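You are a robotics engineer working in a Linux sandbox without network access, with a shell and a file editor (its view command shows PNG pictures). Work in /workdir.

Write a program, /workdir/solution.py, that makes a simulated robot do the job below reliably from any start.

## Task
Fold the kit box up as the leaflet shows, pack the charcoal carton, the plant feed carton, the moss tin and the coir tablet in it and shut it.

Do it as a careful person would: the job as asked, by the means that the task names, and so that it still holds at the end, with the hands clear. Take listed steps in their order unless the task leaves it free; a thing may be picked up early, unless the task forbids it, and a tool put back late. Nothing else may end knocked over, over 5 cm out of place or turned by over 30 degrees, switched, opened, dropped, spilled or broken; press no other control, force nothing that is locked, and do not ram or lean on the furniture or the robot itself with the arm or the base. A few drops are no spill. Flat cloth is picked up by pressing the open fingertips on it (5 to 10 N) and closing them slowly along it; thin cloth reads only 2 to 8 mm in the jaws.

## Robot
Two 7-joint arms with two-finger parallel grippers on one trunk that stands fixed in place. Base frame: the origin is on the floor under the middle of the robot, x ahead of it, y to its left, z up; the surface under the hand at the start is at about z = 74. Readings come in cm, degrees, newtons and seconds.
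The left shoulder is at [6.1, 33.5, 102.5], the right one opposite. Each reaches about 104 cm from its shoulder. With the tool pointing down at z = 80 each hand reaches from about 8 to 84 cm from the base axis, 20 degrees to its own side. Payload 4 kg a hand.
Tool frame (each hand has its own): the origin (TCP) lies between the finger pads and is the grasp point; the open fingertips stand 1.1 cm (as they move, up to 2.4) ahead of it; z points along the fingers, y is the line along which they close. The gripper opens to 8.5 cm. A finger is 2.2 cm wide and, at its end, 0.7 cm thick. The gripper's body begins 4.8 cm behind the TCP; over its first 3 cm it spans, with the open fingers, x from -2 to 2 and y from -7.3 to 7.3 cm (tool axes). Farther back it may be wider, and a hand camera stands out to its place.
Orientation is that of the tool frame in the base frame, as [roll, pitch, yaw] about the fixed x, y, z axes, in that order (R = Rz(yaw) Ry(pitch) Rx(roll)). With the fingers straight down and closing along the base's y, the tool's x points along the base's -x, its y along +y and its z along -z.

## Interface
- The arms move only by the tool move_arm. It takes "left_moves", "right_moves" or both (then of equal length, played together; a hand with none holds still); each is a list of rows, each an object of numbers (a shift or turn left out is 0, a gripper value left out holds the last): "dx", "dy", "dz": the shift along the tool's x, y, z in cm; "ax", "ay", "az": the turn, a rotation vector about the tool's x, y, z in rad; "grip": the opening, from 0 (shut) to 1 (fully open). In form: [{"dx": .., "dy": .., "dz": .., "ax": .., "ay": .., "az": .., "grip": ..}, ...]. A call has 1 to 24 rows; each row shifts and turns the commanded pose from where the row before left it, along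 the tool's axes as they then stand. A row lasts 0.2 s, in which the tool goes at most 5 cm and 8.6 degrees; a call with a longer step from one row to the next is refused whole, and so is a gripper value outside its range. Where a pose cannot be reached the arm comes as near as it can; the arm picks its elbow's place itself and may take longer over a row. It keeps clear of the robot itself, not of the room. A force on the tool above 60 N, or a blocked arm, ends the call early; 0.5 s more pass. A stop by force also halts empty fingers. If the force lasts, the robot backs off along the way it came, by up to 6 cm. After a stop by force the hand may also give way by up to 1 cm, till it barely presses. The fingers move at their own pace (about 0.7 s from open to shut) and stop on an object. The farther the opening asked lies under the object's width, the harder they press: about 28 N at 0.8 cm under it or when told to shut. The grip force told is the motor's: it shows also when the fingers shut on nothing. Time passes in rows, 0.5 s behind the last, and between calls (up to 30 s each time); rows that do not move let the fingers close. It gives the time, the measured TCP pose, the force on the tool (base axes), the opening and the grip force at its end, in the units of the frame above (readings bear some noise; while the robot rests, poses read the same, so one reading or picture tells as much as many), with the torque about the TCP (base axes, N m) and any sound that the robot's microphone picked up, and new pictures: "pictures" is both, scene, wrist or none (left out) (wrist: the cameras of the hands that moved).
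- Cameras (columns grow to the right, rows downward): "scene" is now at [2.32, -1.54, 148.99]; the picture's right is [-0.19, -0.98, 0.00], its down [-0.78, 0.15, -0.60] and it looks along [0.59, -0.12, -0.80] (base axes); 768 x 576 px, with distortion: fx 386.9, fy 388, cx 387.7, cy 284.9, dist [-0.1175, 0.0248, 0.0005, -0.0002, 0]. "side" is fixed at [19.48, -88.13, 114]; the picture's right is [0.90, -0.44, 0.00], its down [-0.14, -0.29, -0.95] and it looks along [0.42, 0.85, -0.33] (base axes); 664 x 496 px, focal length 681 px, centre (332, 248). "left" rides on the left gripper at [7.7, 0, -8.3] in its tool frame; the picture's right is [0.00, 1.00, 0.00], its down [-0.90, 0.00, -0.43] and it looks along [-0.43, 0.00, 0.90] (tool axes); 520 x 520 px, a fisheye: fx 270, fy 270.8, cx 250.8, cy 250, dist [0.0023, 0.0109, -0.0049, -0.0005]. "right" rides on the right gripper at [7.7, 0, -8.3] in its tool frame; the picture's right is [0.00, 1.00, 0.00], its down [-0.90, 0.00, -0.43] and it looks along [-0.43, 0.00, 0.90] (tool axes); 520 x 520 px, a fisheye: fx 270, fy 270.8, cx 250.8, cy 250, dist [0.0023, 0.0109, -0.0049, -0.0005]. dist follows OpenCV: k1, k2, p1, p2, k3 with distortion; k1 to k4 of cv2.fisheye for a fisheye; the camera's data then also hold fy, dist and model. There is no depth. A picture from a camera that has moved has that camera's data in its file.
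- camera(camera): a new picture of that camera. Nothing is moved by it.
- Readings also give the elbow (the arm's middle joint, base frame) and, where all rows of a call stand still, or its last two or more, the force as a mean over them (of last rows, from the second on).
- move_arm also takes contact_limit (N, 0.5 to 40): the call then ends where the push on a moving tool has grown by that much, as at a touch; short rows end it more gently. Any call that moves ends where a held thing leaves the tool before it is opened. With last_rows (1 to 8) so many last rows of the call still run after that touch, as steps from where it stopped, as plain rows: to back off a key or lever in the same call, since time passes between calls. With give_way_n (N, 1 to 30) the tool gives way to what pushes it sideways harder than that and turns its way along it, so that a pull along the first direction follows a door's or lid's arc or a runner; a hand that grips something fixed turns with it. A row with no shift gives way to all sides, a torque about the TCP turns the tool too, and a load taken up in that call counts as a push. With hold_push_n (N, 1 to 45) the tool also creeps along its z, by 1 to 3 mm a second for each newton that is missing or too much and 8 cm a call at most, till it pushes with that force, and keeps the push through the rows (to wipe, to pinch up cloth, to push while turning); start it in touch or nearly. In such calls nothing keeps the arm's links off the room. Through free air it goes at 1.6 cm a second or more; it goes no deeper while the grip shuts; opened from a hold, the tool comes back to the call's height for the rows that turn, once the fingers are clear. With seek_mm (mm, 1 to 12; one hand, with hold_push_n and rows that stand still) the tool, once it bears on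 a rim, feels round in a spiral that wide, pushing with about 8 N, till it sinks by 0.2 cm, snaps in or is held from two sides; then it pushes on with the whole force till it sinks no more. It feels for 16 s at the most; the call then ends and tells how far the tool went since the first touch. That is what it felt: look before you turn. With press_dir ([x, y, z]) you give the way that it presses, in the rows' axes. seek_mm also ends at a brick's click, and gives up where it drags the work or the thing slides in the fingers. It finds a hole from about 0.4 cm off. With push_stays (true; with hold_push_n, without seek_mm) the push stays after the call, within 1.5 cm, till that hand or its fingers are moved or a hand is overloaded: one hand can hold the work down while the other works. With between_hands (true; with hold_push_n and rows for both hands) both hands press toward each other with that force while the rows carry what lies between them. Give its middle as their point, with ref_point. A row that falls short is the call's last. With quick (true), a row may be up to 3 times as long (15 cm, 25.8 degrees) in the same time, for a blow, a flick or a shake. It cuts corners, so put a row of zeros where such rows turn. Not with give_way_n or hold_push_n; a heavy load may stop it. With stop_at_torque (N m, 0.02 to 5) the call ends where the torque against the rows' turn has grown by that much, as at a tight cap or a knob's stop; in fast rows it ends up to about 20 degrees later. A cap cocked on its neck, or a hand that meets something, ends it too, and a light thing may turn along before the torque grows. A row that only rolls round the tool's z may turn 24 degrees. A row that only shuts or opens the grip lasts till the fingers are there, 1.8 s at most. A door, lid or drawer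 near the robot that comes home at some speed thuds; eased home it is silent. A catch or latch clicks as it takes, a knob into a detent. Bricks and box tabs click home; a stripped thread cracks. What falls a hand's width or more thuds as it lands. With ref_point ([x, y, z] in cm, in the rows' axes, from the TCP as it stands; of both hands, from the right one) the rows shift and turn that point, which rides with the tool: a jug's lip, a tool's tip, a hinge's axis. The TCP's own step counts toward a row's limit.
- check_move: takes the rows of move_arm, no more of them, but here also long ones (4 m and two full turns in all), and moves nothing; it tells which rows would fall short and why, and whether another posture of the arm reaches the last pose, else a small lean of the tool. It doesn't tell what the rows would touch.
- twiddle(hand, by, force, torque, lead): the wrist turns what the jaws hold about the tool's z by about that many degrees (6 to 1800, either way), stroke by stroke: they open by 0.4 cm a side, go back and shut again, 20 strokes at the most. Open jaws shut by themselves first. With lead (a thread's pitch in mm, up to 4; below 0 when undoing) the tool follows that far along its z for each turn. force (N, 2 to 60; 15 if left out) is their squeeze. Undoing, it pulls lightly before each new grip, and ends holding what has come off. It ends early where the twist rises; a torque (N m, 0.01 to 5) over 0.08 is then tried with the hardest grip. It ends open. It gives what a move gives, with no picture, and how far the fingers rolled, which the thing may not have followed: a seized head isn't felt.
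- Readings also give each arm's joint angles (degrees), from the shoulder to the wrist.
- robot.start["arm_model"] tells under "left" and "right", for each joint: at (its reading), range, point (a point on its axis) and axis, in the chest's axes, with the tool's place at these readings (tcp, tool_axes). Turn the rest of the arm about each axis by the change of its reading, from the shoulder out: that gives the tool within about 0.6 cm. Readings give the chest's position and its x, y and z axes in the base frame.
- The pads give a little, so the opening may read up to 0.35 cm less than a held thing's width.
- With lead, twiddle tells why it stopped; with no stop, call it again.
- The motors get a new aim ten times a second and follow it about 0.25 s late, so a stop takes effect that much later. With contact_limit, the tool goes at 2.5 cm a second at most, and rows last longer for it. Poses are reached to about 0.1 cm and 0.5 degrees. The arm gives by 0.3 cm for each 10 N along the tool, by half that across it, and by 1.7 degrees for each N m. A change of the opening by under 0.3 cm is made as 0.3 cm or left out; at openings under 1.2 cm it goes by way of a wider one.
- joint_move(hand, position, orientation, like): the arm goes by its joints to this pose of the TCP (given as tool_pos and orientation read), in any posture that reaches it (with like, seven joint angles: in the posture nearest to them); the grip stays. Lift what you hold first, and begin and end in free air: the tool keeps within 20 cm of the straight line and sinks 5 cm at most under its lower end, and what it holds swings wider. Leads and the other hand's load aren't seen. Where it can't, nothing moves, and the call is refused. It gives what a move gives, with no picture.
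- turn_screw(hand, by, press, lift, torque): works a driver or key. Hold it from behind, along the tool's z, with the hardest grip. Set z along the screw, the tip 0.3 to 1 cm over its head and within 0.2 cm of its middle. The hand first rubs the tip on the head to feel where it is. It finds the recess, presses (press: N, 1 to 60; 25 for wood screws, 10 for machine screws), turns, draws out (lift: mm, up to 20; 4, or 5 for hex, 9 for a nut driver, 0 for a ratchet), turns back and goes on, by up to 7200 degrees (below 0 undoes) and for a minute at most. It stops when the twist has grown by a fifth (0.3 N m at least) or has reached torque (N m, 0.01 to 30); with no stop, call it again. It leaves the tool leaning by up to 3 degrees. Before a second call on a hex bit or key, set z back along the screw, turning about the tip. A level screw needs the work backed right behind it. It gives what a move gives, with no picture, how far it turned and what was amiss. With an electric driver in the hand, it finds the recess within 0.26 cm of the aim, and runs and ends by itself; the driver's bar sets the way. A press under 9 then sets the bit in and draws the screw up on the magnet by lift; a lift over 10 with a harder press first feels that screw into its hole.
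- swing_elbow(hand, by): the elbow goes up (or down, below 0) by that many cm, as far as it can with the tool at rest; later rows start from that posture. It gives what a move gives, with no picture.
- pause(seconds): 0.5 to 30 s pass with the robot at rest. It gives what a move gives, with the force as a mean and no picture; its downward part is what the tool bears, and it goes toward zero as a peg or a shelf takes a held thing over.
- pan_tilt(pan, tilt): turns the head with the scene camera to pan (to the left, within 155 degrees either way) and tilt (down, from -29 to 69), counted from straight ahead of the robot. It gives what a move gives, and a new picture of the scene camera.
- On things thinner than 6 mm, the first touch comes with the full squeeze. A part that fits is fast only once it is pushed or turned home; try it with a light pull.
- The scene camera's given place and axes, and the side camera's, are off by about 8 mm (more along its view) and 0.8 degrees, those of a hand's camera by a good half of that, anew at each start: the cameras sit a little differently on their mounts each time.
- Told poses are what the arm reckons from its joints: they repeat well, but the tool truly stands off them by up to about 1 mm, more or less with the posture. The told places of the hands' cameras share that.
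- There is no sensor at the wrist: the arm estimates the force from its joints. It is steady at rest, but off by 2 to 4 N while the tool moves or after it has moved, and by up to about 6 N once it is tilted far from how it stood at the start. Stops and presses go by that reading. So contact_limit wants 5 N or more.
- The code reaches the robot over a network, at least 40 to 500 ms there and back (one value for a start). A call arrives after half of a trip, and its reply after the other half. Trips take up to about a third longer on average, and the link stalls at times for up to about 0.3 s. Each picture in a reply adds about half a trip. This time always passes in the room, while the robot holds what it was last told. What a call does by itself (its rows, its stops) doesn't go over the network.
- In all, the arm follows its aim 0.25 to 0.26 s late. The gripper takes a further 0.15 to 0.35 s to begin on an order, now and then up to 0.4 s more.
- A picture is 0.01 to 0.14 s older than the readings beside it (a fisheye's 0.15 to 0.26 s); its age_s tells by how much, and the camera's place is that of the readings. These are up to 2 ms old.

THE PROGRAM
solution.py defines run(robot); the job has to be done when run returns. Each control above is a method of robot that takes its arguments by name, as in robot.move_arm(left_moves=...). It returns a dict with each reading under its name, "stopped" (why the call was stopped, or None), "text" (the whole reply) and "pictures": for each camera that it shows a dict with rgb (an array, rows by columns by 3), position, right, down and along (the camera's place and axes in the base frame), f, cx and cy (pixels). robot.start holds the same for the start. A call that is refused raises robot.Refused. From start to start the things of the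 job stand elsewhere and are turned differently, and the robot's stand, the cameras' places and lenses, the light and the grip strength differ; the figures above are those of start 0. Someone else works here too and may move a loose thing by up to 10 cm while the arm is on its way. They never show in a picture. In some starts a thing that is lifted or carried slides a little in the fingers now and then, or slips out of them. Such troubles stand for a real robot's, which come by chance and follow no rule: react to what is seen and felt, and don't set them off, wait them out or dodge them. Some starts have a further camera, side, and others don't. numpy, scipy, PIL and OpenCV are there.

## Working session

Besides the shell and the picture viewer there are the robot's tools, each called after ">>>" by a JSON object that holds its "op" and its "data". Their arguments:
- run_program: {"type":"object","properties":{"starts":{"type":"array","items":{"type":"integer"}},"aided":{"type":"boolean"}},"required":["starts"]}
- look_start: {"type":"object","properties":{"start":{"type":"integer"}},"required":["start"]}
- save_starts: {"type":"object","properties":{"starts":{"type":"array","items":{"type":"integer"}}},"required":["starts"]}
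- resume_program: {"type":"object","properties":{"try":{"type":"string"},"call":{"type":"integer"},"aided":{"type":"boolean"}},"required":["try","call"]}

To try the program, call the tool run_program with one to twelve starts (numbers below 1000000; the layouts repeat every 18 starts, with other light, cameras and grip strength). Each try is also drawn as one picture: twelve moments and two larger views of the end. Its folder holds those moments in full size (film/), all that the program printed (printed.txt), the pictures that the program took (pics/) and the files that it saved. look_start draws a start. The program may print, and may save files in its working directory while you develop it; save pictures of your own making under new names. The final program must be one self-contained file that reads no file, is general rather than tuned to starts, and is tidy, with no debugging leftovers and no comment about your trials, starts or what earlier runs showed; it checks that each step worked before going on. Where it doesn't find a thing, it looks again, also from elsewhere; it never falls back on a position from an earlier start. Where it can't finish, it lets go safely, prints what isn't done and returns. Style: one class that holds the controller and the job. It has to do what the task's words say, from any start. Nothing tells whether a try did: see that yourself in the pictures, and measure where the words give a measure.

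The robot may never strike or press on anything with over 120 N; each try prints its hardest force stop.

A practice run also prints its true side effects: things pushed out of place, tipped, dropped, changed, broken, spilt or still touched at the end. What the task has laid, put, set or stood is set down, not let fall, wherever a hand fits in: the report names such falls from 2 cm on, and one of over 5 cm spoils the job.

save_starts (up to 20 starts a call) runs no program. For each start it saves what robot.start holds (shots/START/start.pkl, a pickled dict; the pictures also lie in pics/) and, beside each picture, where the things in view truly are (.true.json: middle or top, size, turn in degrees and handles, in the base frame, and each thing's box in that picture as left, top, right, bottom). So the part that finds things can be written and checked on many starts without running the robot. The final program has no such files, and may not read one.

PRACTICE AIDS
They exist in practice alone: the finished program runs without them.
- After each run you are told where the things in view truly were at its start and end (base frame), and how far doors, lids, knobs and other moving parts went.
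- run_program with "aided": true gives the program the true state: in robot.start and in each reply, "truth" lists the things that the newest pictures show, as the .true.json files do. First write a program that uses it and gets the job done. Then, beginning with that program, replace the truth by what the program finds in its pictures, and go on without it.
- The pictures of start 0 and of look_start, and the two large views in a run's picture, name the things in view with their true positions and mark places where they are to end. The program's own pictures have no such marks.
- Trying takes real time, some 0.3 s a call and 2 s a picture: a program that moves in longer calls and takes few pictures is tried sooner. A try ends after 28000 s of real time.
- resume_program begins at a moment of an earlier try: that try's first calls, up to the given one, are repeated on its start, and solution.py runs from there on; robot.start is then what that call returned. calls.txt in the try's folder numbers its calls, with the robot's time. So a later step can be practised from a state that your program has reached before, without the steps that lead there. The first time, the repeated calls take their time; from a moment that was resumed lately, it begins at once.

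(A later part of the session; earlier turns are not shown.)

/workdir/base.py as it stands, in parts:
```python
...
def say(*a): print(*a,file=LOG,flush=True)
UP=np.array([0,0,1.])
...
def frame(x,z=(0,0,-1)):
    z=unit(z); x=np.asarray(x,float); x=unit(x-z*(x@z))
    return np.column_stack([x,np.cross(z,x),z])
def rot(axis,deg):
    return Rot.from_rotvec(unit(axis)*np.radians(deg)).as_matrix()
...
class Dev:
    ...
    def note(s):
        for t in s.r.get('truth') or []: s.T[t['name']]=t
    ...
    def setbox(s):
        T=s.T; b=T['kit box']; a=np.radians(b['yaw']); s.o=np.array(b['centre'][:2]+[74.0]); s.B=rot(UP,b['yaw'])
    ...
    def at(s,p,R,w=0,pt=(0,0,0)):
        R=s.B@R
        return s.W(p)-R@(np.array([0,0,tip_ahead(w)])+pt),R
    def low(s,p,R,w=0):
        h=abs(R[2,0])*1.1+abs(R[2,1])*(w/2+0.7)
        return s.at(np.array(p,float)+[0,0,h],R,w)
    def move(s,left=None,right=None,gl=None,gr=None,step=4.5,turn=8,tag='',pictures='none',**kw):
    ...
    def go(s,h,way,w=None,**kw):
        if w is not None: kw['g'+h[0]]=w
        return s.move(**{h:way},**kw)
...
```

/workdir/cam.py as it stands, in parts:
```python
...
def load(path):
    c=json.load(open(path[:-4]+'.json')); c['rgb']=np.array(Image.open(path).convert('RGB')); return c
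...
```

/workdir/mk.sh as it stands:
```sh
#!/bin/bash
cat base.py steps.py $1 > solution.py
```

```bash
cd /workdir && ls runs && ls shots/0 shots/0/pics && cat tmp/crop.py
```

```text
002_start13
003_start13
004_start13
005_start13
006_start13
007_start13
008_start13
009_start13
010_start13
011_start13
012_start13
013_start13
014_start9
015_start9
016_start17
016_start9
017_start9
018_start9
019_start9
020_start9
021_start17
021_start27
021_start45
021_start9
022_start27
023_start27
024_start27
025_start27
026_start27
027_start27
shots/0:
pics
start.pkl

shots/0/pics:
000_left.json
000_left.png
000_left.true.json
000_right.json
000_right.png
000_right.true.json
000_scene.json
000_scene.png
000_scene.true.json
000_side.json
000_side.png
000_side.true.json
import sys,json,numpy as np
sys.path.insert(0,'/workdir')
from cam import *
from PIL import Image
# crop.py run x,y,z half ids...
run=sys.argv[1]; P=np.array(eval(sys.argv[2])); h=int(sys.argv[3]); ims=[]
for n in sys.argv[4:]:
    c=load(f'/workdir/runs/{run}/pics/{n}.png'); u,v=project(c,P)
    ims.append(Image.fromarray(c['rgb']).crop((int(u-h),int(v-h),int(u+h),int(v+h))).resize((360,360),Image.BICUBIC))
k=min(4,len(ims)); o=Image.new('RGB',(360*k,360*((len(ims)+k-1)//k)))
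for i,a in enumerate(ims): o.paste(a,(360*(i%k),360*(i//k)))
o.save('/workdir/tmp/v.png')
```

```bash
cd /workdir && cat e4.py; echo ----; cat e3.py; echo ----; cat e2.py; echo; ls runs/027_start27 runs/023_start27; cat shots/0/pics/000_scene.true.json | head -c 3000; nproc; free -g; python3 -c "import numpy,scipy,cv2;print(numpy.__version__,scipy.__version__,cv2.__version__)"
```

```text
def run(robot):
    d=Dev(robot); d.setbox(); d.o[1]-=1.2; d.angles(); lidup(d); shut3(d,30)
----
def run(robot):
    d=Dev(robot); d.setbox()
    rng=np.random.default_rng(int(robot.start['pictures']['scene']['f']*100))
    top=int(rng.integers(148,157)); rho=round(rng.uniform(2.2,3.3),1); say('PARAM',top,rho)
    sides(d,top); ears(d,147); front(d,rho)
----
def run(robot):
    d=Dev(robot); d.setbox()
    H=rot([1,0,0],30)@frame([-1,0,0])
    P0=frame([0,1,0]); w=5
    d.move(left=d.low([8,10,20],P0),gl=w,gr=0,tag='pre');d.move(left=d.low([12,4,10],P0))
    d.move(right=[d.low([0,-4,8],H),d.low([0,-4,0.3],H)],tag='pre')
    d.hold('right',35)
    for sg in (1,-1):
        f,m,out=d.edger((8.14*sg,4),(sg,0),P0)
        d.crack('left',f,m,out,5.16)
        d.swing('left',f,m,5.16,12)
        for a,wait in ((143,10),(143,20),(143,30),(143,60),(143,120)) if sg>0 else ((143,0),(143,0),(143,0),(143,90)):
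            d.over('left',f,m,60,a,wait=wait)
        d.go('left',f(3,8))
        d.go('left',d.at([0,12,10],P0,w),tag='up')
    d.go('left',d.at([-8,12,12],P0),tag='later',pictures='scene')

runs/023_start27:
calls.txt
film
film.png
log.txt
pics
printed.txt
solution.py

runs/027_start27:
calls.txt
film
film.png
log.txt
pics
printed.txt
solution.py
{"time_s": 0.0, "things": [{"name": "kit box", "centre": [55.3, 7.0, 74.1], "size": [16.3, 17.3, 0.3], "yaw": 22.0, "tilt": 0, "foot_top_z": [74.0, 74.3], "box": [268, 273, 364, 355]}, {"name": "charcoal carton", "centre": [59.9, -23.4, 75.0], "size": [6.0, 4.0, 2.0], "yaw": 27.0, "tilt": 0, "foot_top_z": [74.0, 76.0], "box": [421, 261, 450, 289]}, {"name": "kit box inside", "top": [55.2, 7.1, 74.3], "size": [13.6, 13.6], "yaw": 22.0}, {"name": "plant feed carton", "centre": [75.6, -32.4, 75.0], "size": [6.6, 3.0, 2.0], "yaw": -162.0, "tilt": 0, "foot_top_z": [74.0, 76.0], "box": [441, 215, 464, 238]}, {"name": "moss tin", "centre": [47.5, -23.6, 75.0], "size": [4.9, 4.9, 2.0], "yaw": -102.0, "tilt": 0, "foot_top_z": [74.0, 76.0], "box": [439, 306, 461, 327]}, {"name": "coir tablet", "centre": [54.0, -34.2, 74.9], "size": [4.4, 4.4, 1.9], "yaw": -148.0, "tilt": 0, "foot_top_z": [74.0, 75.9], "box": [475, 278, 494, 296]}, {"name": "kit box left side", "centre": [45.4, 2.9, 74.1], "moves": "turns", "axis": [-0.38, 0.93, 0.0], "pivot": [47.7, 3.9, 74.1], "now": -0.0, "shut_open": [90.0, 0.0], "box": [297, 319, 375, 373]}, {"name": "kit box back wall", "centre": [51.0, 17.4, 74.1], "moves": "turns", "axis": [0.93, 0.38, 0.0], "pivot": [52.0, 15.0, 74.1], "now": -0.0, "shut_open": [90.0, 0.0], "box": [248, 303, 296, 367]}, {"name": "kit box right side", "centre": [65.2, 11.0, 74.1], "moves": "turns", "axis": [0.38, -0.93, 0.0], "pivot":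 [62.8, 10.0, 74.1], "now": -0.0, "shut_open": [90.0, 0.0], "box": [262, 260, 331, 303]}, {"name": "kit box front wall", "centre": [59.5, -3.4, 74.1], "moves": "turns", "axis": [-0.93, -0.38, 0.0], "pivot": [58.5, -1.0, 74.1], "now": -0.0, "shut_open": [90.0, 0.0], "box": [331, 263, 383, 319]}, {"name": "kit box left back ear", "centre": [41.2, 13.3, 74.1], "handles": [[41.3, 15.7, 74.1]], "moves": "turns", "axis": [0.93, 0.38, 0.0], "pivot": [42.2, 10.6, 74.1], "now": 0.0, "shut_open": [90.0, 0.0], "box": [274, 355, 307, 383]}, {"name": "kit box wall top", "centre": [60.6, -6.1, 74.1], "moves": "turns", "axis": [-0.93, -0.38, 0.0], "pivot": [60.5, -5.8, 74.1], "now": -0.0, "shut_open": [90.0, 0.0], "box": [350, 263, 384, 308]}, {"name": "kit box left front ear", "centre": [49.6, -7.5, 74.1], "handles": [[51.4, -9.2, 74.1]], "moves": "turns", "axis": [-0.93, -0.38, 0.0], "pivot": [48.4, -4.8, 74.1], "now": -0.0, "shut_open": [90.0, 0.0], "box": [363, 308, 393, 335]}, {"name": "kit box right back ear", "centre": [61.0, 21.4, 74.1], "handles": [[59.8, 23.2, 74.1]], "moves": "turns", "axis": [0.93, 0.38, 0.0], "pivot": [62.1, 18.7, 74.1], "now": 0.0, "shut_open": [90.0, 0.0], "box": [242, 289, 269, 313]}, {"name": "kit box right front ear", "centre": [69.4, 0.6, 74.1], "handles": [[69.9, -1.7, 74.1]], "moves": "turns", "axis": [-0.93, -0.38, 0.0], "pivot": [68.4, 3.3, 74.1], "now": -0.0, "shut_open": [90.0, 0.0], "box": [322, 253, 350, 272]}, {"name": "kit box inner wall", "centre": [61.7, -8.7, 74.1], "handles": [[62.3, -2
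               total        used        free      shared  buff/cache   available
Mem:               3           0           3           0           0           3
Swap:              0           0           0
2.3.5 1.16.1 4.12.0
```

View /workdir/start0/pics/000_scene.png

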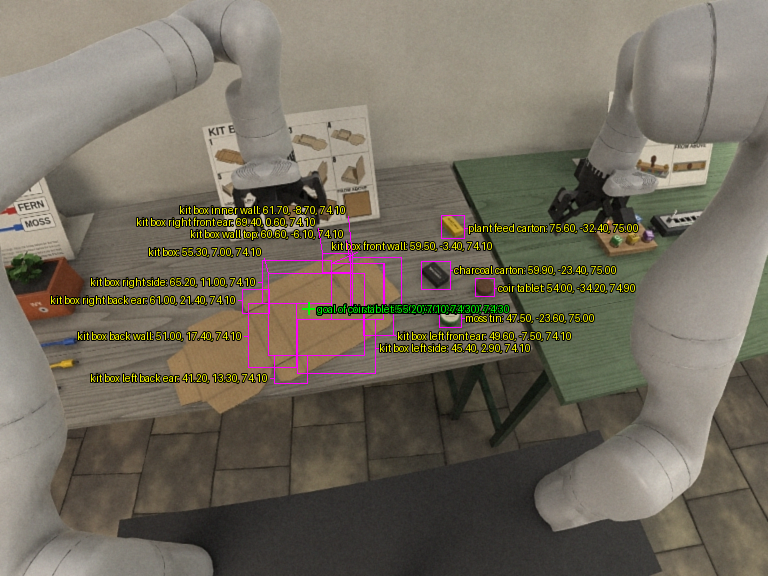

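View /workdir/shots/0/pics/000_left.png

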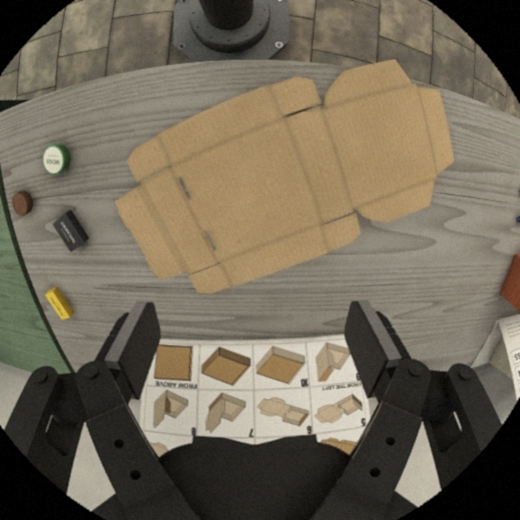

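```bash
cd /workdir && cat > e5.py <<'EOF'
def run(robot):
    d=Dev(robot); d.setbox()
    yaw=d.T['kit box']['yaw']; o0=d.o.copy()
    two=yaw>40 or yaw<-26
    say('two',two,yaw,o0)
    def pose(t): d.o=o0+t*np.array([2,4,0]); d.B=rot(UP,yaw*(1-t))
    def shots():
        d.r=robot.move_arm(left_moves=[{}],right_moves=[{}],pictures='both'); d.note(); say(d.T['kit box']['centre'],d.T['kit box']['yaw'])
    # calibration-like looks
    for pl,pr in ((180,180),(315,90),(450,0)):
        L=(d.W([0,17,22]),frame(rot(UP,pl)[:,0])); R=(d.W([0,-20,22]),frame(rot(UP,pr)[:,0]))
        R[0][1]=min(R[0][1],-3); R[0][0]=min(R[0][0],62); L[0][1]=max(L[0][1],R[0][1]+34)
        d.move(left=L,right=R,gl=0,gr=0); shots()
    if two:
        HR=rot([1,0,0],30)@frame([1,0,0]); HL=frame([0,1,0])
        def P(t,z): pose(t); return d.low([2,16,z],HL),d.low([0,-6,z],HR)
        for z in (8,1,-0.35): d.move(*P(0,z),tag=f'z{z}')
        W=[P(t,-0.35) for t in np.linspace(0,1,16)]
        d.move(left=[w[0] for w in W],right=[w[1] for w in W],tag='drag')
        d.move(*P(1,-0.35),tag='end')
        d.move(*P(1,12),tag='up')
    else:
        HL=frame([0,1,0])
        def P(t,z): pose(t); return d.at([0,0,z],HL,8.4)
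        d.move(right=(np.array([45,-30,100.]),frame([1,0,0])))
        for z in (8,1,-0.35): d.go('left',P(0,z),w=8.4,tag=f'z{z}')
        d.go('left',[P(t,-0.35) for t in np.linspace(0,1,16)],tag='drag')
        d.go('left',P(1,12),tag='up')
    shots()
    say('wanted',d.o)
EOF
./mk.sh e5.py
```

```text
(no output)
```

>>> {"op": "run_program", "data": {"starts": [15,16,11,8], "aided": true}}

```text
start 15: the program ran to its end; ended at 25 s after 13 calls; force stops 0; side effects: none; picture: runs/028_start15/film.png
truly, at the start (base frame, cm): kit box middle [50.7, 19.9, 74.1], turned 41.0 degrees; charcoal carton middle [65.9, -18.5, 75.0], turned -12.0 degrees; kit box inside top [50.6, 20.1, 74.3], turned 41.0 degrees; plant feed carton middle [64.8, -2.3, 75.0], turned 97.0 degrees; moss tin middle [51.9, -6.1, 75.0], turned 68.0 degrees; coir tablet middle [43.9, -12.7, 74.9], turned 28.0 degrees; kit box left side middle [42.6, 12.9, 74.1], turned to 0.0 degrees (shut 90.0, open 0.0); kit box front wall middle [58.1, 11.5, 74.1], turned to -0.0 degrees (shut 90.0, open 0.0); kit box right side middle [58.8, 27.0, 74.1], turned to -0.0 degrees (shut 90.0, open 0.0); kit box back wall middle [43.3, 28.4, 74.1], turned to -0.0 degrees (shut 90.0, open 0.0); kit box wall top middle [60.0, 9.3, 74.1], turned to -0.0 degrees (shut 90.0, open 0.0); kit box left front ear middle [50.0, 4.4, 74.1], turned to -0.0 degrees (shut 90.0, open 0.0); kit box right front ear middle [66.2, 18.5, 74.1], turned to -0.0 degrees (shut 90.0, open 0.0); kit box left back ear middle [35.3, 21.3, 74.1], turned to 0.0 degrees (shut 90.0, open 0.0); kit box right back ear middle [51.4, 35.4, 74.1], turned to 0.0 degrees (shut 90.0, open 0.0); kit box inner wall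 middle [61.9, 7.2, 74.1], turned to -0.0 degrees (shut 90.0, open 0.0)
truly, at the end (base frame, cm): kit box middle [53.4, 23.6, 74.2], turned 14.0 degrees; charcoal carton middle [65.9, -18.5, 75.0], turned -12.0 degrees; kit box inside top [53.4, 23.7, 74.3], turned 14.0 degrees; plant feed carton middle [64.8, -2.3, 75.0], turned 97.0 degrees; moss tin middle [51.9, -6.1, 75.0], turned 68.0 degrees; coir tablet middle [43.9, -12.7, 74.9], turned 28.0 degrees; kit box front wall middle [56.1, 12.7, 74.2], turned to 0.1 degrees (shut 90.0, open 0.0); kit box back wall middle [50.7, 34.4, 74.2], turned to -0.0 degrees (shut 90.0, open 0.0); kit box right back ear middle [61.1, 37.0, 74.2], turned to 0.1 degrees (shut 90.0, open 0.0); kit box right lid wing middle [57.4, 47.5, 74.2], turned to 0.6 degrees (shut 90.0, open 0.0); kit box lid middle [48.1, 44.8, 74.1], turned to 0.0 degrees (shut 90.0, open 0.0); kit box wall top middle [56.8, 9.9, 74.2], turned to 0.0 degrees (shut 90.0, open 0.0); kit box left front ear middle [45.8, 10.0, 74.2], turned to 0.1 degrees (shut 90.0, open 0.0); kit box left side middle [43.0, 21.0, 74.2], turned to 0.2 degrees (shut 90.0, open 0.0); kit box inner wall middle [57.5, 7.1, 74.2], turned to 0.0 degrees (shut 90.0, open 0.0); kit box right front ear middle [66.5, 15.2, 74.2], turned to 0.1 degrees (shut 90.0, open 0.0)
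truly, parts that move: kit box left side turns from 90 (shut) to 0 (open) degrees: 0 at the start, 0 to 0.2 on the way, 0.2 at the end; kit box front wall turns from 90 (shut) to 0 (open) degrees: -0 at the start, -0 to 0.1 on the way, 0.1 at the end; kit box right side turns from 90 (shut) to 0 (open) degrees: -0 at the start, -0 to -0 on the way, 0 at the end; kit box back wall turns from 90 (shut) to 0 (open) degrees: -0 at the start, -0.1 to -0 on the way, -0 at the end; kit box wall top turns from 90 (shut) to 0 (open) degrees: -0 at the start, -0 to -0 on the way, 0 at the end; kit box left front ear turns from 90 (shut) to 0 (open) degrees: -0 at the start, -0 to 0.1 on the way, 0.1 at the end; kit box right front ear turns from 90 (shut) to 0 (open) degrees: -0 at the start, -0 to 0.1 on the way, 0.1 at the end; kit box left back ear turns from 90 (shut) to 0 (open) degrees: 0 at the start, 0 to 0 on the way, 0 at the end

start 16: the program ran to its end; ended at 25 s after 13 calls; force stops 0; side effects: none; picture: runs/028_start16/film.png
truly, at the start (base frame, cm): kit box middle [55.4, 25.1, 74.1], turned 39.0 degrees; charcoal carton middle [64.8, -8.3, 75.0], turned 76.0 degrees; kit box inside top [55.3, 25.2, 74.3], turned 39.0 degrees; plant feed carton middle [62.1, -1.1, 75.0], turned 170.0 degrees; moss tin middle [49.9, -12.1, 75.0], turned -48.0 degrees; coir tablet middle [44.2, 7.4, 74.9], turned -162.0 degrees; kit box left side middle [47.0, 18.4, 74.1], turned to 0.0 degrees (shut 90.0, open 0.0); kit box left back ear middle [40.0, 27.2, 74.1], turned to 0.0 degrees (shut 90.0, open 0.0); kit box back wall middle [48.4, 33.9, 74.1], turned to -0.0 degrees (shut 90.0, open 0.0); kit box left front ear middle [54.0,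 9.6, 74.1], turned to -0.0 degrees (shut 90.0, open 0.0); kit box front wall middle [62.4, 16.3, 74.1], turned to -0.0 degrees (shut 90.0, open 0.0); kit box wall top middle [64.2, 14.1, 74.1], turned to -0.0 degrees (shut 90.0, open 0.0); kit box right side middle [63.7, 31.8, 74.1], turned to -0.0 degrees (shut 90.0, open 0.0); kit box inner wall middle [66.0, 11.9, 74.1], turned to -0.0 degrees (shut 90.0, open 0.0); kit box right back ear middle [56.7, 40.5, 74.1], turned to 0.0 degrees (shut 90.0, open 0.0); kit box left lid wing middle [33.9, 36.4, 74.1], turned to 0.0 degrees (shut 90.0, open 0.0)
truly, at the end (base frame, cm): kit box middle [55.8, 26.5, 74.1], turned 36.0 degrees; charcoal carton middle [64.8, -8.3, 75.0], turned 76.0 degrees; kit box inside top [55.7, 26.6, 74.3], turned 36.0 degrees; plant feed carton middle [62.1, -1.1, 75.0], turned 170.0 degrees; moss tin middle [49.9, -12.1, 75.0], turned -48.0 degrees; coir tablet middle [44.2, 7.4, 74.9], turned -162.0 degrees; kit box right side middle [64.4, 32.8, 74.2], turned to 0.1 degrees (shut 90.0, open 0.0); kit box back wall middle [49.1, 35.5, 74.2], turned to 0.0 degrees (shut 90.0, open 0.0); kit box front wall middle [62.4, 17.4, 74.2], turned to 0.1 degrees (shut 90.0, open 0.0); kit box left side middle [47.1, 20.1, 74.2], turned to 0.1 degrees (shut 90.0, open 0.0); kit box right back ear middle [57.7, 41.8, 74.2], turned to 0.3 degrees (shut 90.0, open 0.0); kit box right front ear middle [71.0, 23.8, 74.2], turned to 0.1 degrees (shut 90.0, open 0.0); kit box wall top middle [64.1, 15.1, 74.2], turned to -0.0 degrees (shut 90.0, open 0.0); kit box left back ear middle [40.5, 29.1, 74.2], turned to 0.2 degrees (shut 90.0, open 0.0); kit box left front ear middle [53.8, 11.1, 74.2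], turned to 0.1 degrees (shut 90.0, open 0.0); kit box inner wall middle [65.8, 12.8, 74.2], turned to -0.0 degrees (shut 90.0, open 0.0)
truly, parts that move: kit box left side turns from 90 (shut) to 0 (open) degrees: 0 at the start, 0 to 0.1 on the way, 0.1 at the end; kit box left back ear turns from 90 (shut) to 0 (open) degrees: 0 at the start, 0 to 0.2 on the way, 0.2 at the end; kit box back wall turns from 90 (shut) to 0 (open) degrees: -0 at the start, -0 to -0 on the way, 0 at the end; kit box left front ear turns from 90 (shut) to 0 (open) degrees: -0 at the start, -0 to 0.1 on the way, 0.1 at the end; kit box front wall turns from 90 (shut) to 0 (open) degrees: -0 at the start, -0 to 0.1 on the way, 0.1 at the end; kit box wall top turns from 90 (shut) to 0 (open) degrees: -0 at the start, -0 to -0 on the way, -0 at the end; kit box right side turns from 90 (shut) to 0 (open) degrees: -0 at the start, -0 to 0.1 on the way, 0.1 at the end; kit box inner wall turns from 90 (shut) to 0 (open) degrees: -0 at the start, -0 to -0 on the way, -0 at the end

start 11: the program crashed; ended at 7 s after 3 calls; force stops 0; side effects: none; picture: runs/028_start11/film.png
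truly, at the start (base frame, cm): kit box middle [50.9, 7.3, 74.1], turned -28.0 degrees; charcoal carton middle [47.6, -20.0, 75.0], turned -13.0 degrees; kit box inside top [51.0, 7.4, 74.3], turned -28.0 degrees; plant feed carton middle [62.6, -26.7, 75.0], turned -90.0 degrees; moss tin middle [49.8, -27.7, 75.0], turned 14.0 degrees; coir tablet middle [66.6, -15.8, 74.9], turned 121.0 degrees; kit box left front ear middle [36.2, 2.4, 74.1], turned to -0.0 degrees (shut 90.0, open 0.0); kit box left side middle [41.5, 12.3, 74.1], turned to -0.0 degrees (shut 90.0, open 0.0); kit box front wall middle [45.6, -2.6, 74.1], turned to -0.0 degrees (shut 90.0, open 0.0); kit box wall top middle [44.3, -5.2, 74.1], turned to -0.0 degrees (shut 90.0, open 0.0); kit box inner wall middle [42.9, -7.7, 74.1], turned to -0.0 degrees (shut 90.0, open 0.0); kit box left back ear middle [46.7, 22.2, 74.1], turned to 0.0 degrees (shut 90.0, open 0.0); kit box right front ear middle [55.1, -7.7, 74.1], turned to -0.0 degrees (shut 90.0, open 0.0); kit box back wall middle [56.2, 17.2, 74.1], turned to -0.0 degrees (shut 90.0, open 0.0); kit box right side middle [60.4, 2.3, 74.1], turned to -0.0 degrees (shut 90.0, open 0.0); kit box right back ear middle [65.6, 12.1, 74.1], turned to 0.0 degrees (shut 90.0, open 0.0)
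truly, at the end (base frame, cm): kit box middle [50.9, 7.3, 74.1], turned -28.0 degrees; charcoal carton middle [47.6, -20.0, 75.0], turned -13.0 degrees; kit box inside top [51.0, 7.4, 74.3], turned -28.0 degrees; plant feed carton middle [62.6, -26.7, 75.0], turned -90.0 degrees; moss tin middle [49.8, -27.7, 75.0], turned 14.0 degrees; coir tablet middle [66.6, -15.8, 74.9], turned 121.0 degrees; kit box inner wall middle [42.9, -7.7, 74.1], turned to -0.0 degrees (shut 90.0, open 0.0); kit box lid middle [61.2, 26.6, 74.1], turned to 0.0 degrees (shut 90.0, open 0.0); kit box wall top middle [44.3, -5.2, 74.1], turned to -0.0 degrees (shut 90.0, open 0.0); kit box back wall middle [56.2, 17.2, 74.1], turned to -0.0 degrees (shut 90.0, open 0.0); kit box front wall middle [45.6, -2.6, 74.1], turned to -0.0 degrees (shut 90.0, open 0.0); kit box left lid wing middle [52.8, 31.5, 74.1], turned to 0.0 degrees (shut 90.0, open 0.0); kit box right lid wing middle [69.9, 22.4, 74.1], turned to 0.0 degrees (shut 90.0, open 0.0); kit box left back ear middle [46.7, 22.2, 74.1], turned to 0.0 degrees (shut 90.0, open 0.0); kit box right back ear middle [65.6, 12.1, 74.1], turned to 0.0 degrees (shut 90.0, open 0.0); kit box lid flap middle [66.0, 35.7, 74.1], turned to 0.0 degrees (shut 90.0, open 0.0)
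truly, parts that move: kit box left front ear turns from 90 (shut) to 0 (open) degrees: -0 at the start, -0 to -0 on the way, -0 at the end; kit box left side turns from 90 (shut) to 0 (open) degrees: -0 at the start, -0 to -0 on the way, -0 at the end; kit box front wall turns from 90 (shut) to 0 (open) degrees: -0 at the start, -0 to -0 on the way, -0 at the end; kit box wall top turns from 90 (shut) to 0 (open) degrees: -0 at the start, -0 to -0 on the way, -0 at the end; kit box inner wall turns from 90 (shut) to 0 (open) degrees: -0 at the start, -0 to -0 on the way, -0 at the end; kit box left back ear turns from 90 (shut) to 0 (open) degrees: 0 at the start, 0 to 0 on the way, 0 at the end; kit box right front ear turns from 90 (shut) to 0 (open) degrees: -0 at the start, -0 to -0 on the way, -0 at the end; kit box back wall turns from 90 (shut) to 0 (open) degrees: -0 at the start, -0 to -0 on the way, -0 at the end
Traceback (most recent call last):
  File "solution.py", line 404, in run
    d.move(left=L,right=R,gl=0,gr=0); shots()
    ~~~~~~^^^^^^^^^^^^^^^^^^^^^^^^^^
  File "solution.py", line 66, in move
    say(s.r['left_joint angles'],s.r['right_joint angles']); raise RuntimeError('reach')
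                                                             ^^^^^^^^^^^^^^^^^^^^^^^^^^^
RuntimeError: reach

start 8: the program ran to its end; ended at 26 s after 13 calls; force stops 0; side effects: none; picture: runs/028_start8/film.png
truly, at the start (base frame, cm): kit box middle [57.3, 3.0, 74.1], turned -24.0 degrees; charcoal carton middle [66.0, -18.9, 75.0], turned -90.0 degrees; kit box inside top [57.4, 3.2, 74.3], turned -24.0 degrees; plant feed carton middle [74.2, -13.3, 75.0], turned -171.0 degrees; moss tin middle [73.0, -24.6, 75.0], turned -87.0 degrees; coir tablet middle [78.1, 0.6, 74.9], turned 73.0 degrees; kit box left back ear middle [52.1, 17.6, 74.1], turned to 0.0 degrees (shut 90.0, open 0.0); kit box left side middle [47.5, 7.4, 74.1], turned to -0.0 degrees (shut 90.0, open 0.0); kit box back wall middle [61.9, 13.3, 74.1], turned to -0.0 degrees (shut 90.0, open 0.0); kit box left lid wing middle [57.5, 27.3, 74.1], turned to 0.0 degrees (shut 90.0, open 0.0); kit box lid middle [66.3, 23.0, 74.1], turned to 0.0 degrees (shut 90.0, open 0.0); kit box left front ear middle [42.9, -2.9, 74.1], turned to -0.0 degrees (shut 90.0, open 0.0); kit box right back ear middle [71.6, 8.9, 74.1], turned to 0.0 degrees (shut 90.0, open 0.0); kit box inner wall middle [50.4, -12.5, 74.1], turned to -0.0 degrees (shut 90.0, open 0.0); kit box right side middle [67.1, -1.4, 74.1], turned to -0.0 degrees (shut 90.0, open 0.0); kit box front wall middle [52.7, -7.2, 74.1], turned to -0.0 degrees (shut 90.0, open 0.0)
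truly, at the end (base frame, cm): kit box middle [58.2, 4.9, 74.1], turned -22.0 degrees; charcoal carton middle [66.0, -18.9, 75.0], turned -90.0 degrees; kit box inside top [58.3, 5.0, 74.3], turned -22.0 degrees; plant feed carton middle [74.2, -13.3, 75.0], turned -171.0 degrees; moss tin middle [73.0, -24.6, 75.0], turned -87.0 degrees; coir tablet middle [78.1, 0.6, 74.9], turned 73.0 degrees; kit box back wall middle [62.4, 15.3, 74.2], turned to 0.0 degrees (shut 90.0, open 0.0); kit box right side middle [68.2, 0.9, 74.2], turned to 0.1 degrees (shut 90.0, open 0.0); kit box left side middle [48.3, 8.8, 74.2], turned to 0.1 degrees (shut 90.0, open 0.0); kit box front wall middle [54.1, -5.6, 74.2], turned to 0.1 degrees (shut 90.0, open 0.0); kit box right back ear middle [72.3, 11.3, 74.2], turned to 0.1 degrees (shut 90.0, open 0.0); kit box left back ear middle [52.4, 19.2, 74.2], turned to 0.1 degrees (shut 90.0, open 0.0); kit box wall top middle [53.1, -8.3, 74.2], turned to 0.0 degrees (shut 90.0, open 0.0); kit box right front ear middle [64.1, -9.5, 74.2], turned to 0.0 degrees (shut 90.0, open 0.0); kit box left front ear middle [44.2, -1.7, 74.2], turned to 0.0 degrees (shut 90.0, open 0.0); kit box inner wall middle [52.0, -10.9, 74.2], turned to 0.0 degrees (shut 90.0, open 0.0)
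truly, parts that move: kit box left back ear turns from 90 (shut) to 0 (open) degrees: 0 at the start, 0 to 0.1 on the way, 0.1 at the end; kit box left side turns from 90 (shut) to 0 (open) degrees: -0 at the start, -0 to 0.1 on the way, 0.1 at the end; kit box back wall turns from 90 (shut) to 0 (open) degrees: -0 at the start, -0 to -0 on the way, 0 at the end; kit box left lid wing turns from 90 (shut) to 0 (open) degrees: 0 at the start, 0 to 0 on the way, 0 at the end; kit box lid turns from 90 (shut) to 0 (open) degrees: 0 at the start, 0 to 0 on the way, 0 at the end; kit box left front ear turns from 90 (shut) to 0 (open) degrees: -0 at the start, -0 to -0 on the way, 0 at the end; kit box right back ear turns from 90 (shut) to 0 (open) degrees: 0 at the start, 0 to 0.1 on the way, 0.1 at the end; kit box inner wall turns from 90 (shut) to 0 (open) degrees: -0 at the start, -0 to -0 on the way, 0 at the end
```

```bash
cd /workdir && for s in 15 16 8 11; do cat runs/028_start$s/log.txt | cut -c1-250; done; ls runs/028_start15/pics
```

```text
two True 41.0 [50.7 19.9 74. ]
2s : L [0.04, 17.03, 19.54] w0.0 e0.06/0 Fl[2, 1, 1] R [-6.48, -24.65, 19.59] w0.0 e0.05/0 Fr[0, 1, -2]
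[50.7, 19.9, 74.1] 41.0
7s : L [-0.02, 17.0, 19.58] w0.0 e0.02/0 Fl[3, 0, 1] R [-6.48, -24.65, 19.73] w0.0 e0.16/0 Fr[-1, 0, -1]
[50.7, 19.9, 74.1] 41.0
13s : L [-0.01, 17.0, 19.55] w0.0 e0.04/0 Fl[1, 0, 0] R [-6.49, -24.64, 19.65] w0.0 e0.09/0 Fr[0, 2, -1]
[50.7, 19.9, 74.1] 41.0
16s z8: L [2.06, 16.01, 8.04] w0.0 e0.07/0 Fl[2, 0, 0] R [0.06, -6.0, 8.45] w0.0 e0.11/0 Fr[-1, 2, -3]
17s z1: L [2.04, 15.99, 1.05] w0.0 e0.06/0 Fl[2, 1, 0] R [0.02, -5.93, 1.44] w0.0 e0.10/0 Fr[0, 3, -2]
18s z-0.35: L [2.0, 15.97, 0.25] w0.0 e0.60/0 Fl[-1, 1, 13] R [0.04, -5.95, 0.4] w0.0 e0.40/0 Fr[-1, 1, 3]
22s drag: L [1.84, 16.01, 0.27] w0.0 e0.63/0 Fl[-4, 1, 15] R [0.26, -6.04, 0.4] w0.0 e0.47/0 Fr[-1, -1, 2]
23s end: L [1.85, 16.01, 0.27] w0.0 e0.63/0 Fl[-4, 2, 15] R [0.26, -6.04, 0.39] w0.0 e0.46/0 Fr[-1, -1, 2]
24s up: L [1.99, 16.01, 12.1] w0.0 e0.10/0 Fl[2, 2, 0] R [-0.06, -6.05, 12.43] w0.0 e0.11/0 Fr[-3, 0, -2]
[53.4, 23.6, 74.2] 14.0
wanted [52.7 23.9 74. ]
two False 39.0 [55.4 25.1 74. ]
2s : L [-0.03, 16.99, 19.57] w0.0 e0.04/0 Fl[2, 1, 0] R [-12.6, -26.11, 19.69] w0.0 e0.16/0 Fr[0, -1, 1]
[55.4, 25.1, 74.1] 39.0
8s : L [0.02, 16.99, 19.58] w0.0 e0.03/0 Fl[0, 1, -1] R [-12.59, -25.97, 19.63] w0.0 e0.07/0 Fr[-3, 0, -1]
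[55.4, 25.1, 74.1] 39.0
13s : L [0.01, 17.03, 19.55] w0.0 e0.04/0 Fl[1, 2, 0] R [-12.61, -25.95, 19.58] w0.0 e0.06/0 Fr[-1, -2, 0]
[55.4, 25.1, 74.1] 39.0
17s : Fl[1, 2, 0] R [-42.77, -36.32, 23.57] w0.0 e0.05/0 Fr[0, -1, 1]
19s z8: L [-0.03, -0.01, 7.92] w8.4 e0.09/0 Fl[0, 1, 0] Fr[-1, 0, 0]
20s z1: L [0.02, 0.05, 0.94] w8.4 e0.08/0 Fl[0, 0, 2] Fr[-2, -1, -1]
20s z-0.35: L [0.07, 0.06, 0.26] w8.6 e0.55/0 Fl[-1, 4, 12] Fr[-1, -1, -1]
23s drag: L [-0.64, -2.15, 0.27] w7.6 e2.42/20 Fl[-2, 2, 6] Fr[1, 1, 1] STOP stopped in row 9 (left hand): the held thing left the tool; the commanded pose is now the measured one
24s up: L [-0.31, -0.74, 7.99] w8.4 e4.09/6 Fl[0, 1, -1] Fr[1, 0, 1] STOP stopped in row 3 (left hand): the held thing left the tool; the commanded pose is now the measured one
[55.8, 26.5, 74.1] 36.0
wanted [57.4 29.1 74. ]
two False -24.0 [57.3  3.  74. ]
1s : L [-0.06, 17.14, 19.55] w0.0 e0.06/1 Fl[-1, -1, -1] R [-0.07, -19.95, 19.56] w0.0 e0.10/0 Fr[0, 1, 1]
[57.3, 3.0, 74.1] -24.0
7s : L [-0.05, 17.13, 19.6] w0.0 e0.06/0 Fl[-1, -1, 0] R [-0.03, -19.95, 19.55] w0.0 e0.07/0 Fr[-1, 1, 1]
[57.3, 3.0, 74.1] -24.0
12s : L [-0.04, 17.16, 19.58] w0.0 e0.05/0 Fl[-1, 0, -1] R [0.0, -19.94, 19.58] w0.0 e0.06/0 Fr[-1, 1, 1]
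[57.3, 3.0, 74.1] -24.0
15s : Fl[-1, 0, -1] R [2.2, -35.11, 23.62] w0.0 e0.05/0 Fr[-1, 0, -1]
16s z8: L [0.05, 0.03, 7.94] w8.4 e0.09/0 Fl[-1, 0, 0] Fr[-1, 0, -1]
18s z1: L [0.02, -0.04, 0.99] w8.4 e0.06/0 Fl[0, -1, 0] Fr[-1, 1, -1]
19s z-0.35: L [0.11, -0.06, 0.24] w8.6 e0.54/0 Fl[-2, 0, 9] Fr[-1, 1, -1]
24s drag: L [0.17, -0.44, 0.31] w7.7 e1.03/1 Fl[-1, 0, 0] Fr[0, 2, 0] STOP stopped in row 16 (left hand): the held thing left the tool; the commanded pose is now the measured one
25s up: L [-0.05, 0.01, 11.88] w8.4 e0.15/0 Fl[0, 0, 0] Fr[-1, 1, -1]
[58.2, 4.9, 74.1] -22.0
wanted [59.3  7.  74. ]
two True -28.0 [50.9  7.3 74. ]
3s : L [-0.56, 18.14, 19.57] w0.0 e0.08/0 Fl[0, 0, 0] R [0.11, -20.03, 19.6] w0.0 e0.10/0 Fr[0, 0, -2]
[50.9, 7.3, 74.1] -28.0
7s : L [-0.57, 18.17, 19.52] w0.0 e0.08/80 Fl[-1, -1, 0] R [0.03, -20.13, 19.56] w0.0 e0.14/59 Fr[0, 1, -2] | right hand out of reach, approached as far as the arm can: row 7 (row 7: joint 6, 7 at its end (1 is at the shoulder); short by 0.2 cm and 6
[17.5, 35.0, 13.6, 74.3, -8.1, 71.8, 120.7] [74.2, 74.8, 122.2, 100.1, -66.9, 117.4, -175.5]
000_left.json
000_left.png
000_right.json
000_right.png
000_scene.json
000_scene.png
000_side.json
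000_side.png
002_left.json
002_left.png
002_right.json
002_right.png
002_scene.json
002_scene.png
004_left.json
004_left.png
004_right.json
004_right.png
004_scene.json
004_scene.png
006_left.json
006_left.png
006_right.json
006_right.png
006_scene.json
006_scene.png
014_left.json
014_left.png
014_right.json
014_right.png
014_scene.json
014_scene.png
```

```bash
cd /workdir
python3 -c "
import pickle,numpy as np
s=pickle.load(open('shots/0/start.pkl','rb'))
print([k for k in s])
for h in ('left','right'):
    m=s['arm_model'][h]
    for k,v in m.items():
        if isinstance(v,list) and isinstance(v[0],dict):
            for j in v: print(j)
        else: print(k,v)
for k,p in s['pictures'].items(): print(k,{a:b for a,b in p.items() if a!='rgb'})
for i in range(18):
    s=pickle.load(open(f'shots/{i}/start.pkl','rb')); print(i,np.round(s['left_tool_pos']),np.round(s['left_orientation']),np.round(s['right_tool_pos']),np.round(s['right_orientation']),s['head pan, tilt'],s['chest position'],round(s['pictures']['scene']['f']))
"
```

```text
['stopped', 'text', 'time', 'left_tool_pos', 'left_orientation', 'left_ft_force', 'left_moment', 'left_grip_width', 'left_gripper_force', 'left_joint angles', 'left_elbow', 'right_tool_pos', 'right_orientation', 'right_ft_force', 'right_moment', 'right_grip_width', 'right_gripper_force', 'right_joint angles', 'right_elbow', 'chest position', 'chest axes', 'head pan, tilt', 'pictures', 'arm_model']
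at [15.06, 35.69, -26.73, 61.55, 15.29, 85.95, 141.67]
range [[-175.0, 175.0], [-126.0, 126.0], [-175.0, 175.0], [2.0, 145.0], [-175.0, 175.0], [-117.0, 117.0], [-175.0, 175.0]]
point [[6.0, 33.0, -12.84], [6.14, 33.52, 0.0], [18.16, 30.95, 17.09], [29.64, 27.27, 34.34], [45.55, 13.86, 33.02], [53.82, 7.28, 32.27], [53.81, 7.28, 15.52]]
axis [[0.0, 0.0, -1.0], [0.2598, 0.9657, 0.0], [0.5634, -0.1516, 0.8122], [0.5848, 0.7675, -0.2624], [0.7815, -0.6198, -0.0712], [0.6214, 0.7835, 0.0007], [-0.0001, 0.0009, -1.0]]
slides [False, False, False, False, False, False, False]
tcp [53.81, 7.29, 1.32]
tool_axes [[-1.0, 0.0016, 0.0001], [0.0016, 1.0, 0.0009], [-0.0001, 0.0009, -1.0]]
at [15.46, 26.07, 50.31, 91.86, -20.85, 71.96, -141.45]
range [[-175.0, 175.0], [-126.0, 126.0], [-175.0, 175.0], [2.0, 145.0], [-175.0, 175.0], [-117.0, 117.0], [-175.0, 175.0]]
point [[6.0, -33.0, -12.84], [6.14, -33.52, 0.0], [15.22, -31.67, 18.9], [24.45, -28.7, 37.58], [40.27, -40.53, 30.91], [48.16, -46.79, 27.63], [48.17, -46.78, 10.89]]
axis [[0.0, 0.0, 1.0], [-0.2665, 0.9638, 0.0], [-0.4235, -0.1171, -0.8983], [0.4961, 0.7997, -0.3382], [-0.7438, 0.5924, 0.3096], [0.623, 0.7822, 0.0003], [-0.0002, -0.0002, 1.0]]
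slides [False, False, False, False, False, False, False]
tcp [48.18, -46.77, -3.32]
tool_axes [[-1.0, -0.0002, -0.0002], [-0.0002, 1.0, 0.0002], [0.0002, 0.0002, -1.0]]
scene {'position': array([  2.32,  -1.54, 148.99]), 'right': array([-0.1907, -0.9816,  0.    ]), 'down': array([-0.7819,  0.1519, -0.6046]), 'along': array([ 0.5935, -0.1153, -0.7965]), 'f': 386.9, 'cx': 387.7, 'cy': 284.9, 'fy': 388.0, 'dist': array([-0.1175,  0.0248,  0.0005, -0.0002,  0.    ]), 'model': 'radial', 'age_s': 0.047}
right {'position': array([ 40.54, -46.76, 107.48]), 'right': array([3.e-04, 1.e+00, 5.e-04]), 'down': array([ 9.024e-01, -5.000e-04,  4.308e-01]), 'along': array([ 4.308e-01,  3.000e-04, -9.024e-01]), 'f': 270.0, 'cx': 250.8, 'cy': 250.0, 'fy': 270.8, 'dist': array([ 0.0023,  0.0109, -0.0049, -0.0005]), 'model': 'fisheye', 'age_s': 0.183}
left {'position': array([ 46.17,   7.36, 112.01]), 'right': array([0.0021, 1.    , 0.0013]), 'down': array([ 0.9027, -0.0026,  0.4303]), 'along': array([ 4.303e-01,  3.000e-04, -9.027e-01]), 'f': 270.0, 'cx': 250.8, 'cy': 250.0, 'fy': 270.8, 'dist': array([ 0.0023,  0.0109, -0.0049, -0.0005]), 'model': 'fisheye', 'age_s': 0.178}
side {'position': array([ 19.48, -88.13, 114.  ]), 'right': array([ 0.8973, -0.4413,  0.    ]), 'down': array([-0.1435, -0.2918, -0.9456]), 'along': array([ 0.4173,  0.8486, -0.3252]), 'f': 681.4, 'cx': 332.0, 'cy': 248.0, 'age_s': 0.052}
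0 [ 54.   7. 104.] [180.   0. 180.] [ 48. -47.  99.] [180.   0. 180.] [-11.0, 52.8] [-0.0, 0.0, 102.47] 387
1 [ 52.  17. 100.] [ 180.    0. -180.] [ 49. -25. 103.] [180.   0. 180.] [-2.9, 57.0] [-0.01, -0.01, 102.46] 388
2 [54. 41. 99.] [-180.    0. -180.] [ 53. -11.  98.] [180.   0. 180.] [24.0, 60.5] [0.01, -0.0, 102.48] 339
3 [ 45.  11. 105.] [ 180.    0. -180.] [ 49. -24. 100.] [-180.    0. -180.] [-1.5, 50.2] [-0.01, 0.01, 102.46] 345
4 [52. 14. 97.] [-180.    0. -180.] [ 50. -22. 100.] [-180.    0.  180.] [5.2, 51.7] [-0.01, -0.02, 102.47] 394
5 [51. 18. 99.] [ 180.    0. -180.] [ 48. -26. 102.] [-180.    0. -180.] [-3.5, 53.1] [-0.01, -0.01, 102.48] 410
6 [ 51.  17. 102.] [180.   0. 180.] [ 49. -24. 106.] [-180.    0.  180.] [10.7, 58.0] [0.01, 0.01, 102.46] 410
7 [ 50.  21. 104.] [-180.    0.  180.] [ 50. -21. 103.] [ 180.   -0. -180.] [6.8, 55.0] [0.01, 0.0, 102.5] 448
8 [53. 14. 99.] [ 180.    0. -180.] [ 48. -25. 104.] [-180.    0. -180.] [-5.9, 52.0] [0.0, 0.0, 102.49] 398
9 [ 48.  26. 104.] [180.   0. 180.] [ 43. -15. 107.] [180.   0. 180.] [3.9, 55.9] [0.0, 0.01, 102.49] 336
10 [ 53.  14. 103.] [-180.    0.  180.] [ 49. -23.  98.] [-180.    0. -180.] [-7.2, 50.6] [0.0, -0.0, 102.5] 431
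11 [ 37.   5. 106.] [180.   0. 180.] [ 48. -41. 103.] [-180.    0. -180.] [-1.5, 55.3] [0.0, 0.0, 102.47] 366
12 [ 45.   8. 103.] [ 180.    0. -180.] [ 53. -36.  99.] [-180.    0.  180.] [-15.5, 49.2] [-0.0, 0.0, 102.47] 421
13 [ 49.  24. 101.] [-180.    0. -180.] [ 51. -19. 102.] [180.   0. 180.] [0.0, 52.3] [0.01, -0.01, 102.5] 403
14 [53. 13. 98.] [-180.    0. -180.] [ 46. -28. 108.] [ 180.    0. -180.] [-19.9, 44.8] [0.01, -0.01, 102.48] 382
15 [ 51.  19. 102.] [ 180.    0. -180.] [ 42. -18. 108.] [-180.    0. -180.] [9.6, 57.1] [0.0, 0.0, 102.51] 393
16 [ 50.  22. 102.] [-180.    0. -180.] [ 51. -20. 102.] [-180.    0. -180.] [16.6, 55.1] [0.0, -0.0, 102.47] 385
17 [ 50.  22. 100.] [ 180.    0. -180.] [ 52. -17.  99.] [-180.    0.  180.] [9.6, 53.9] [0.0, -0.01, 102.48] 365
```

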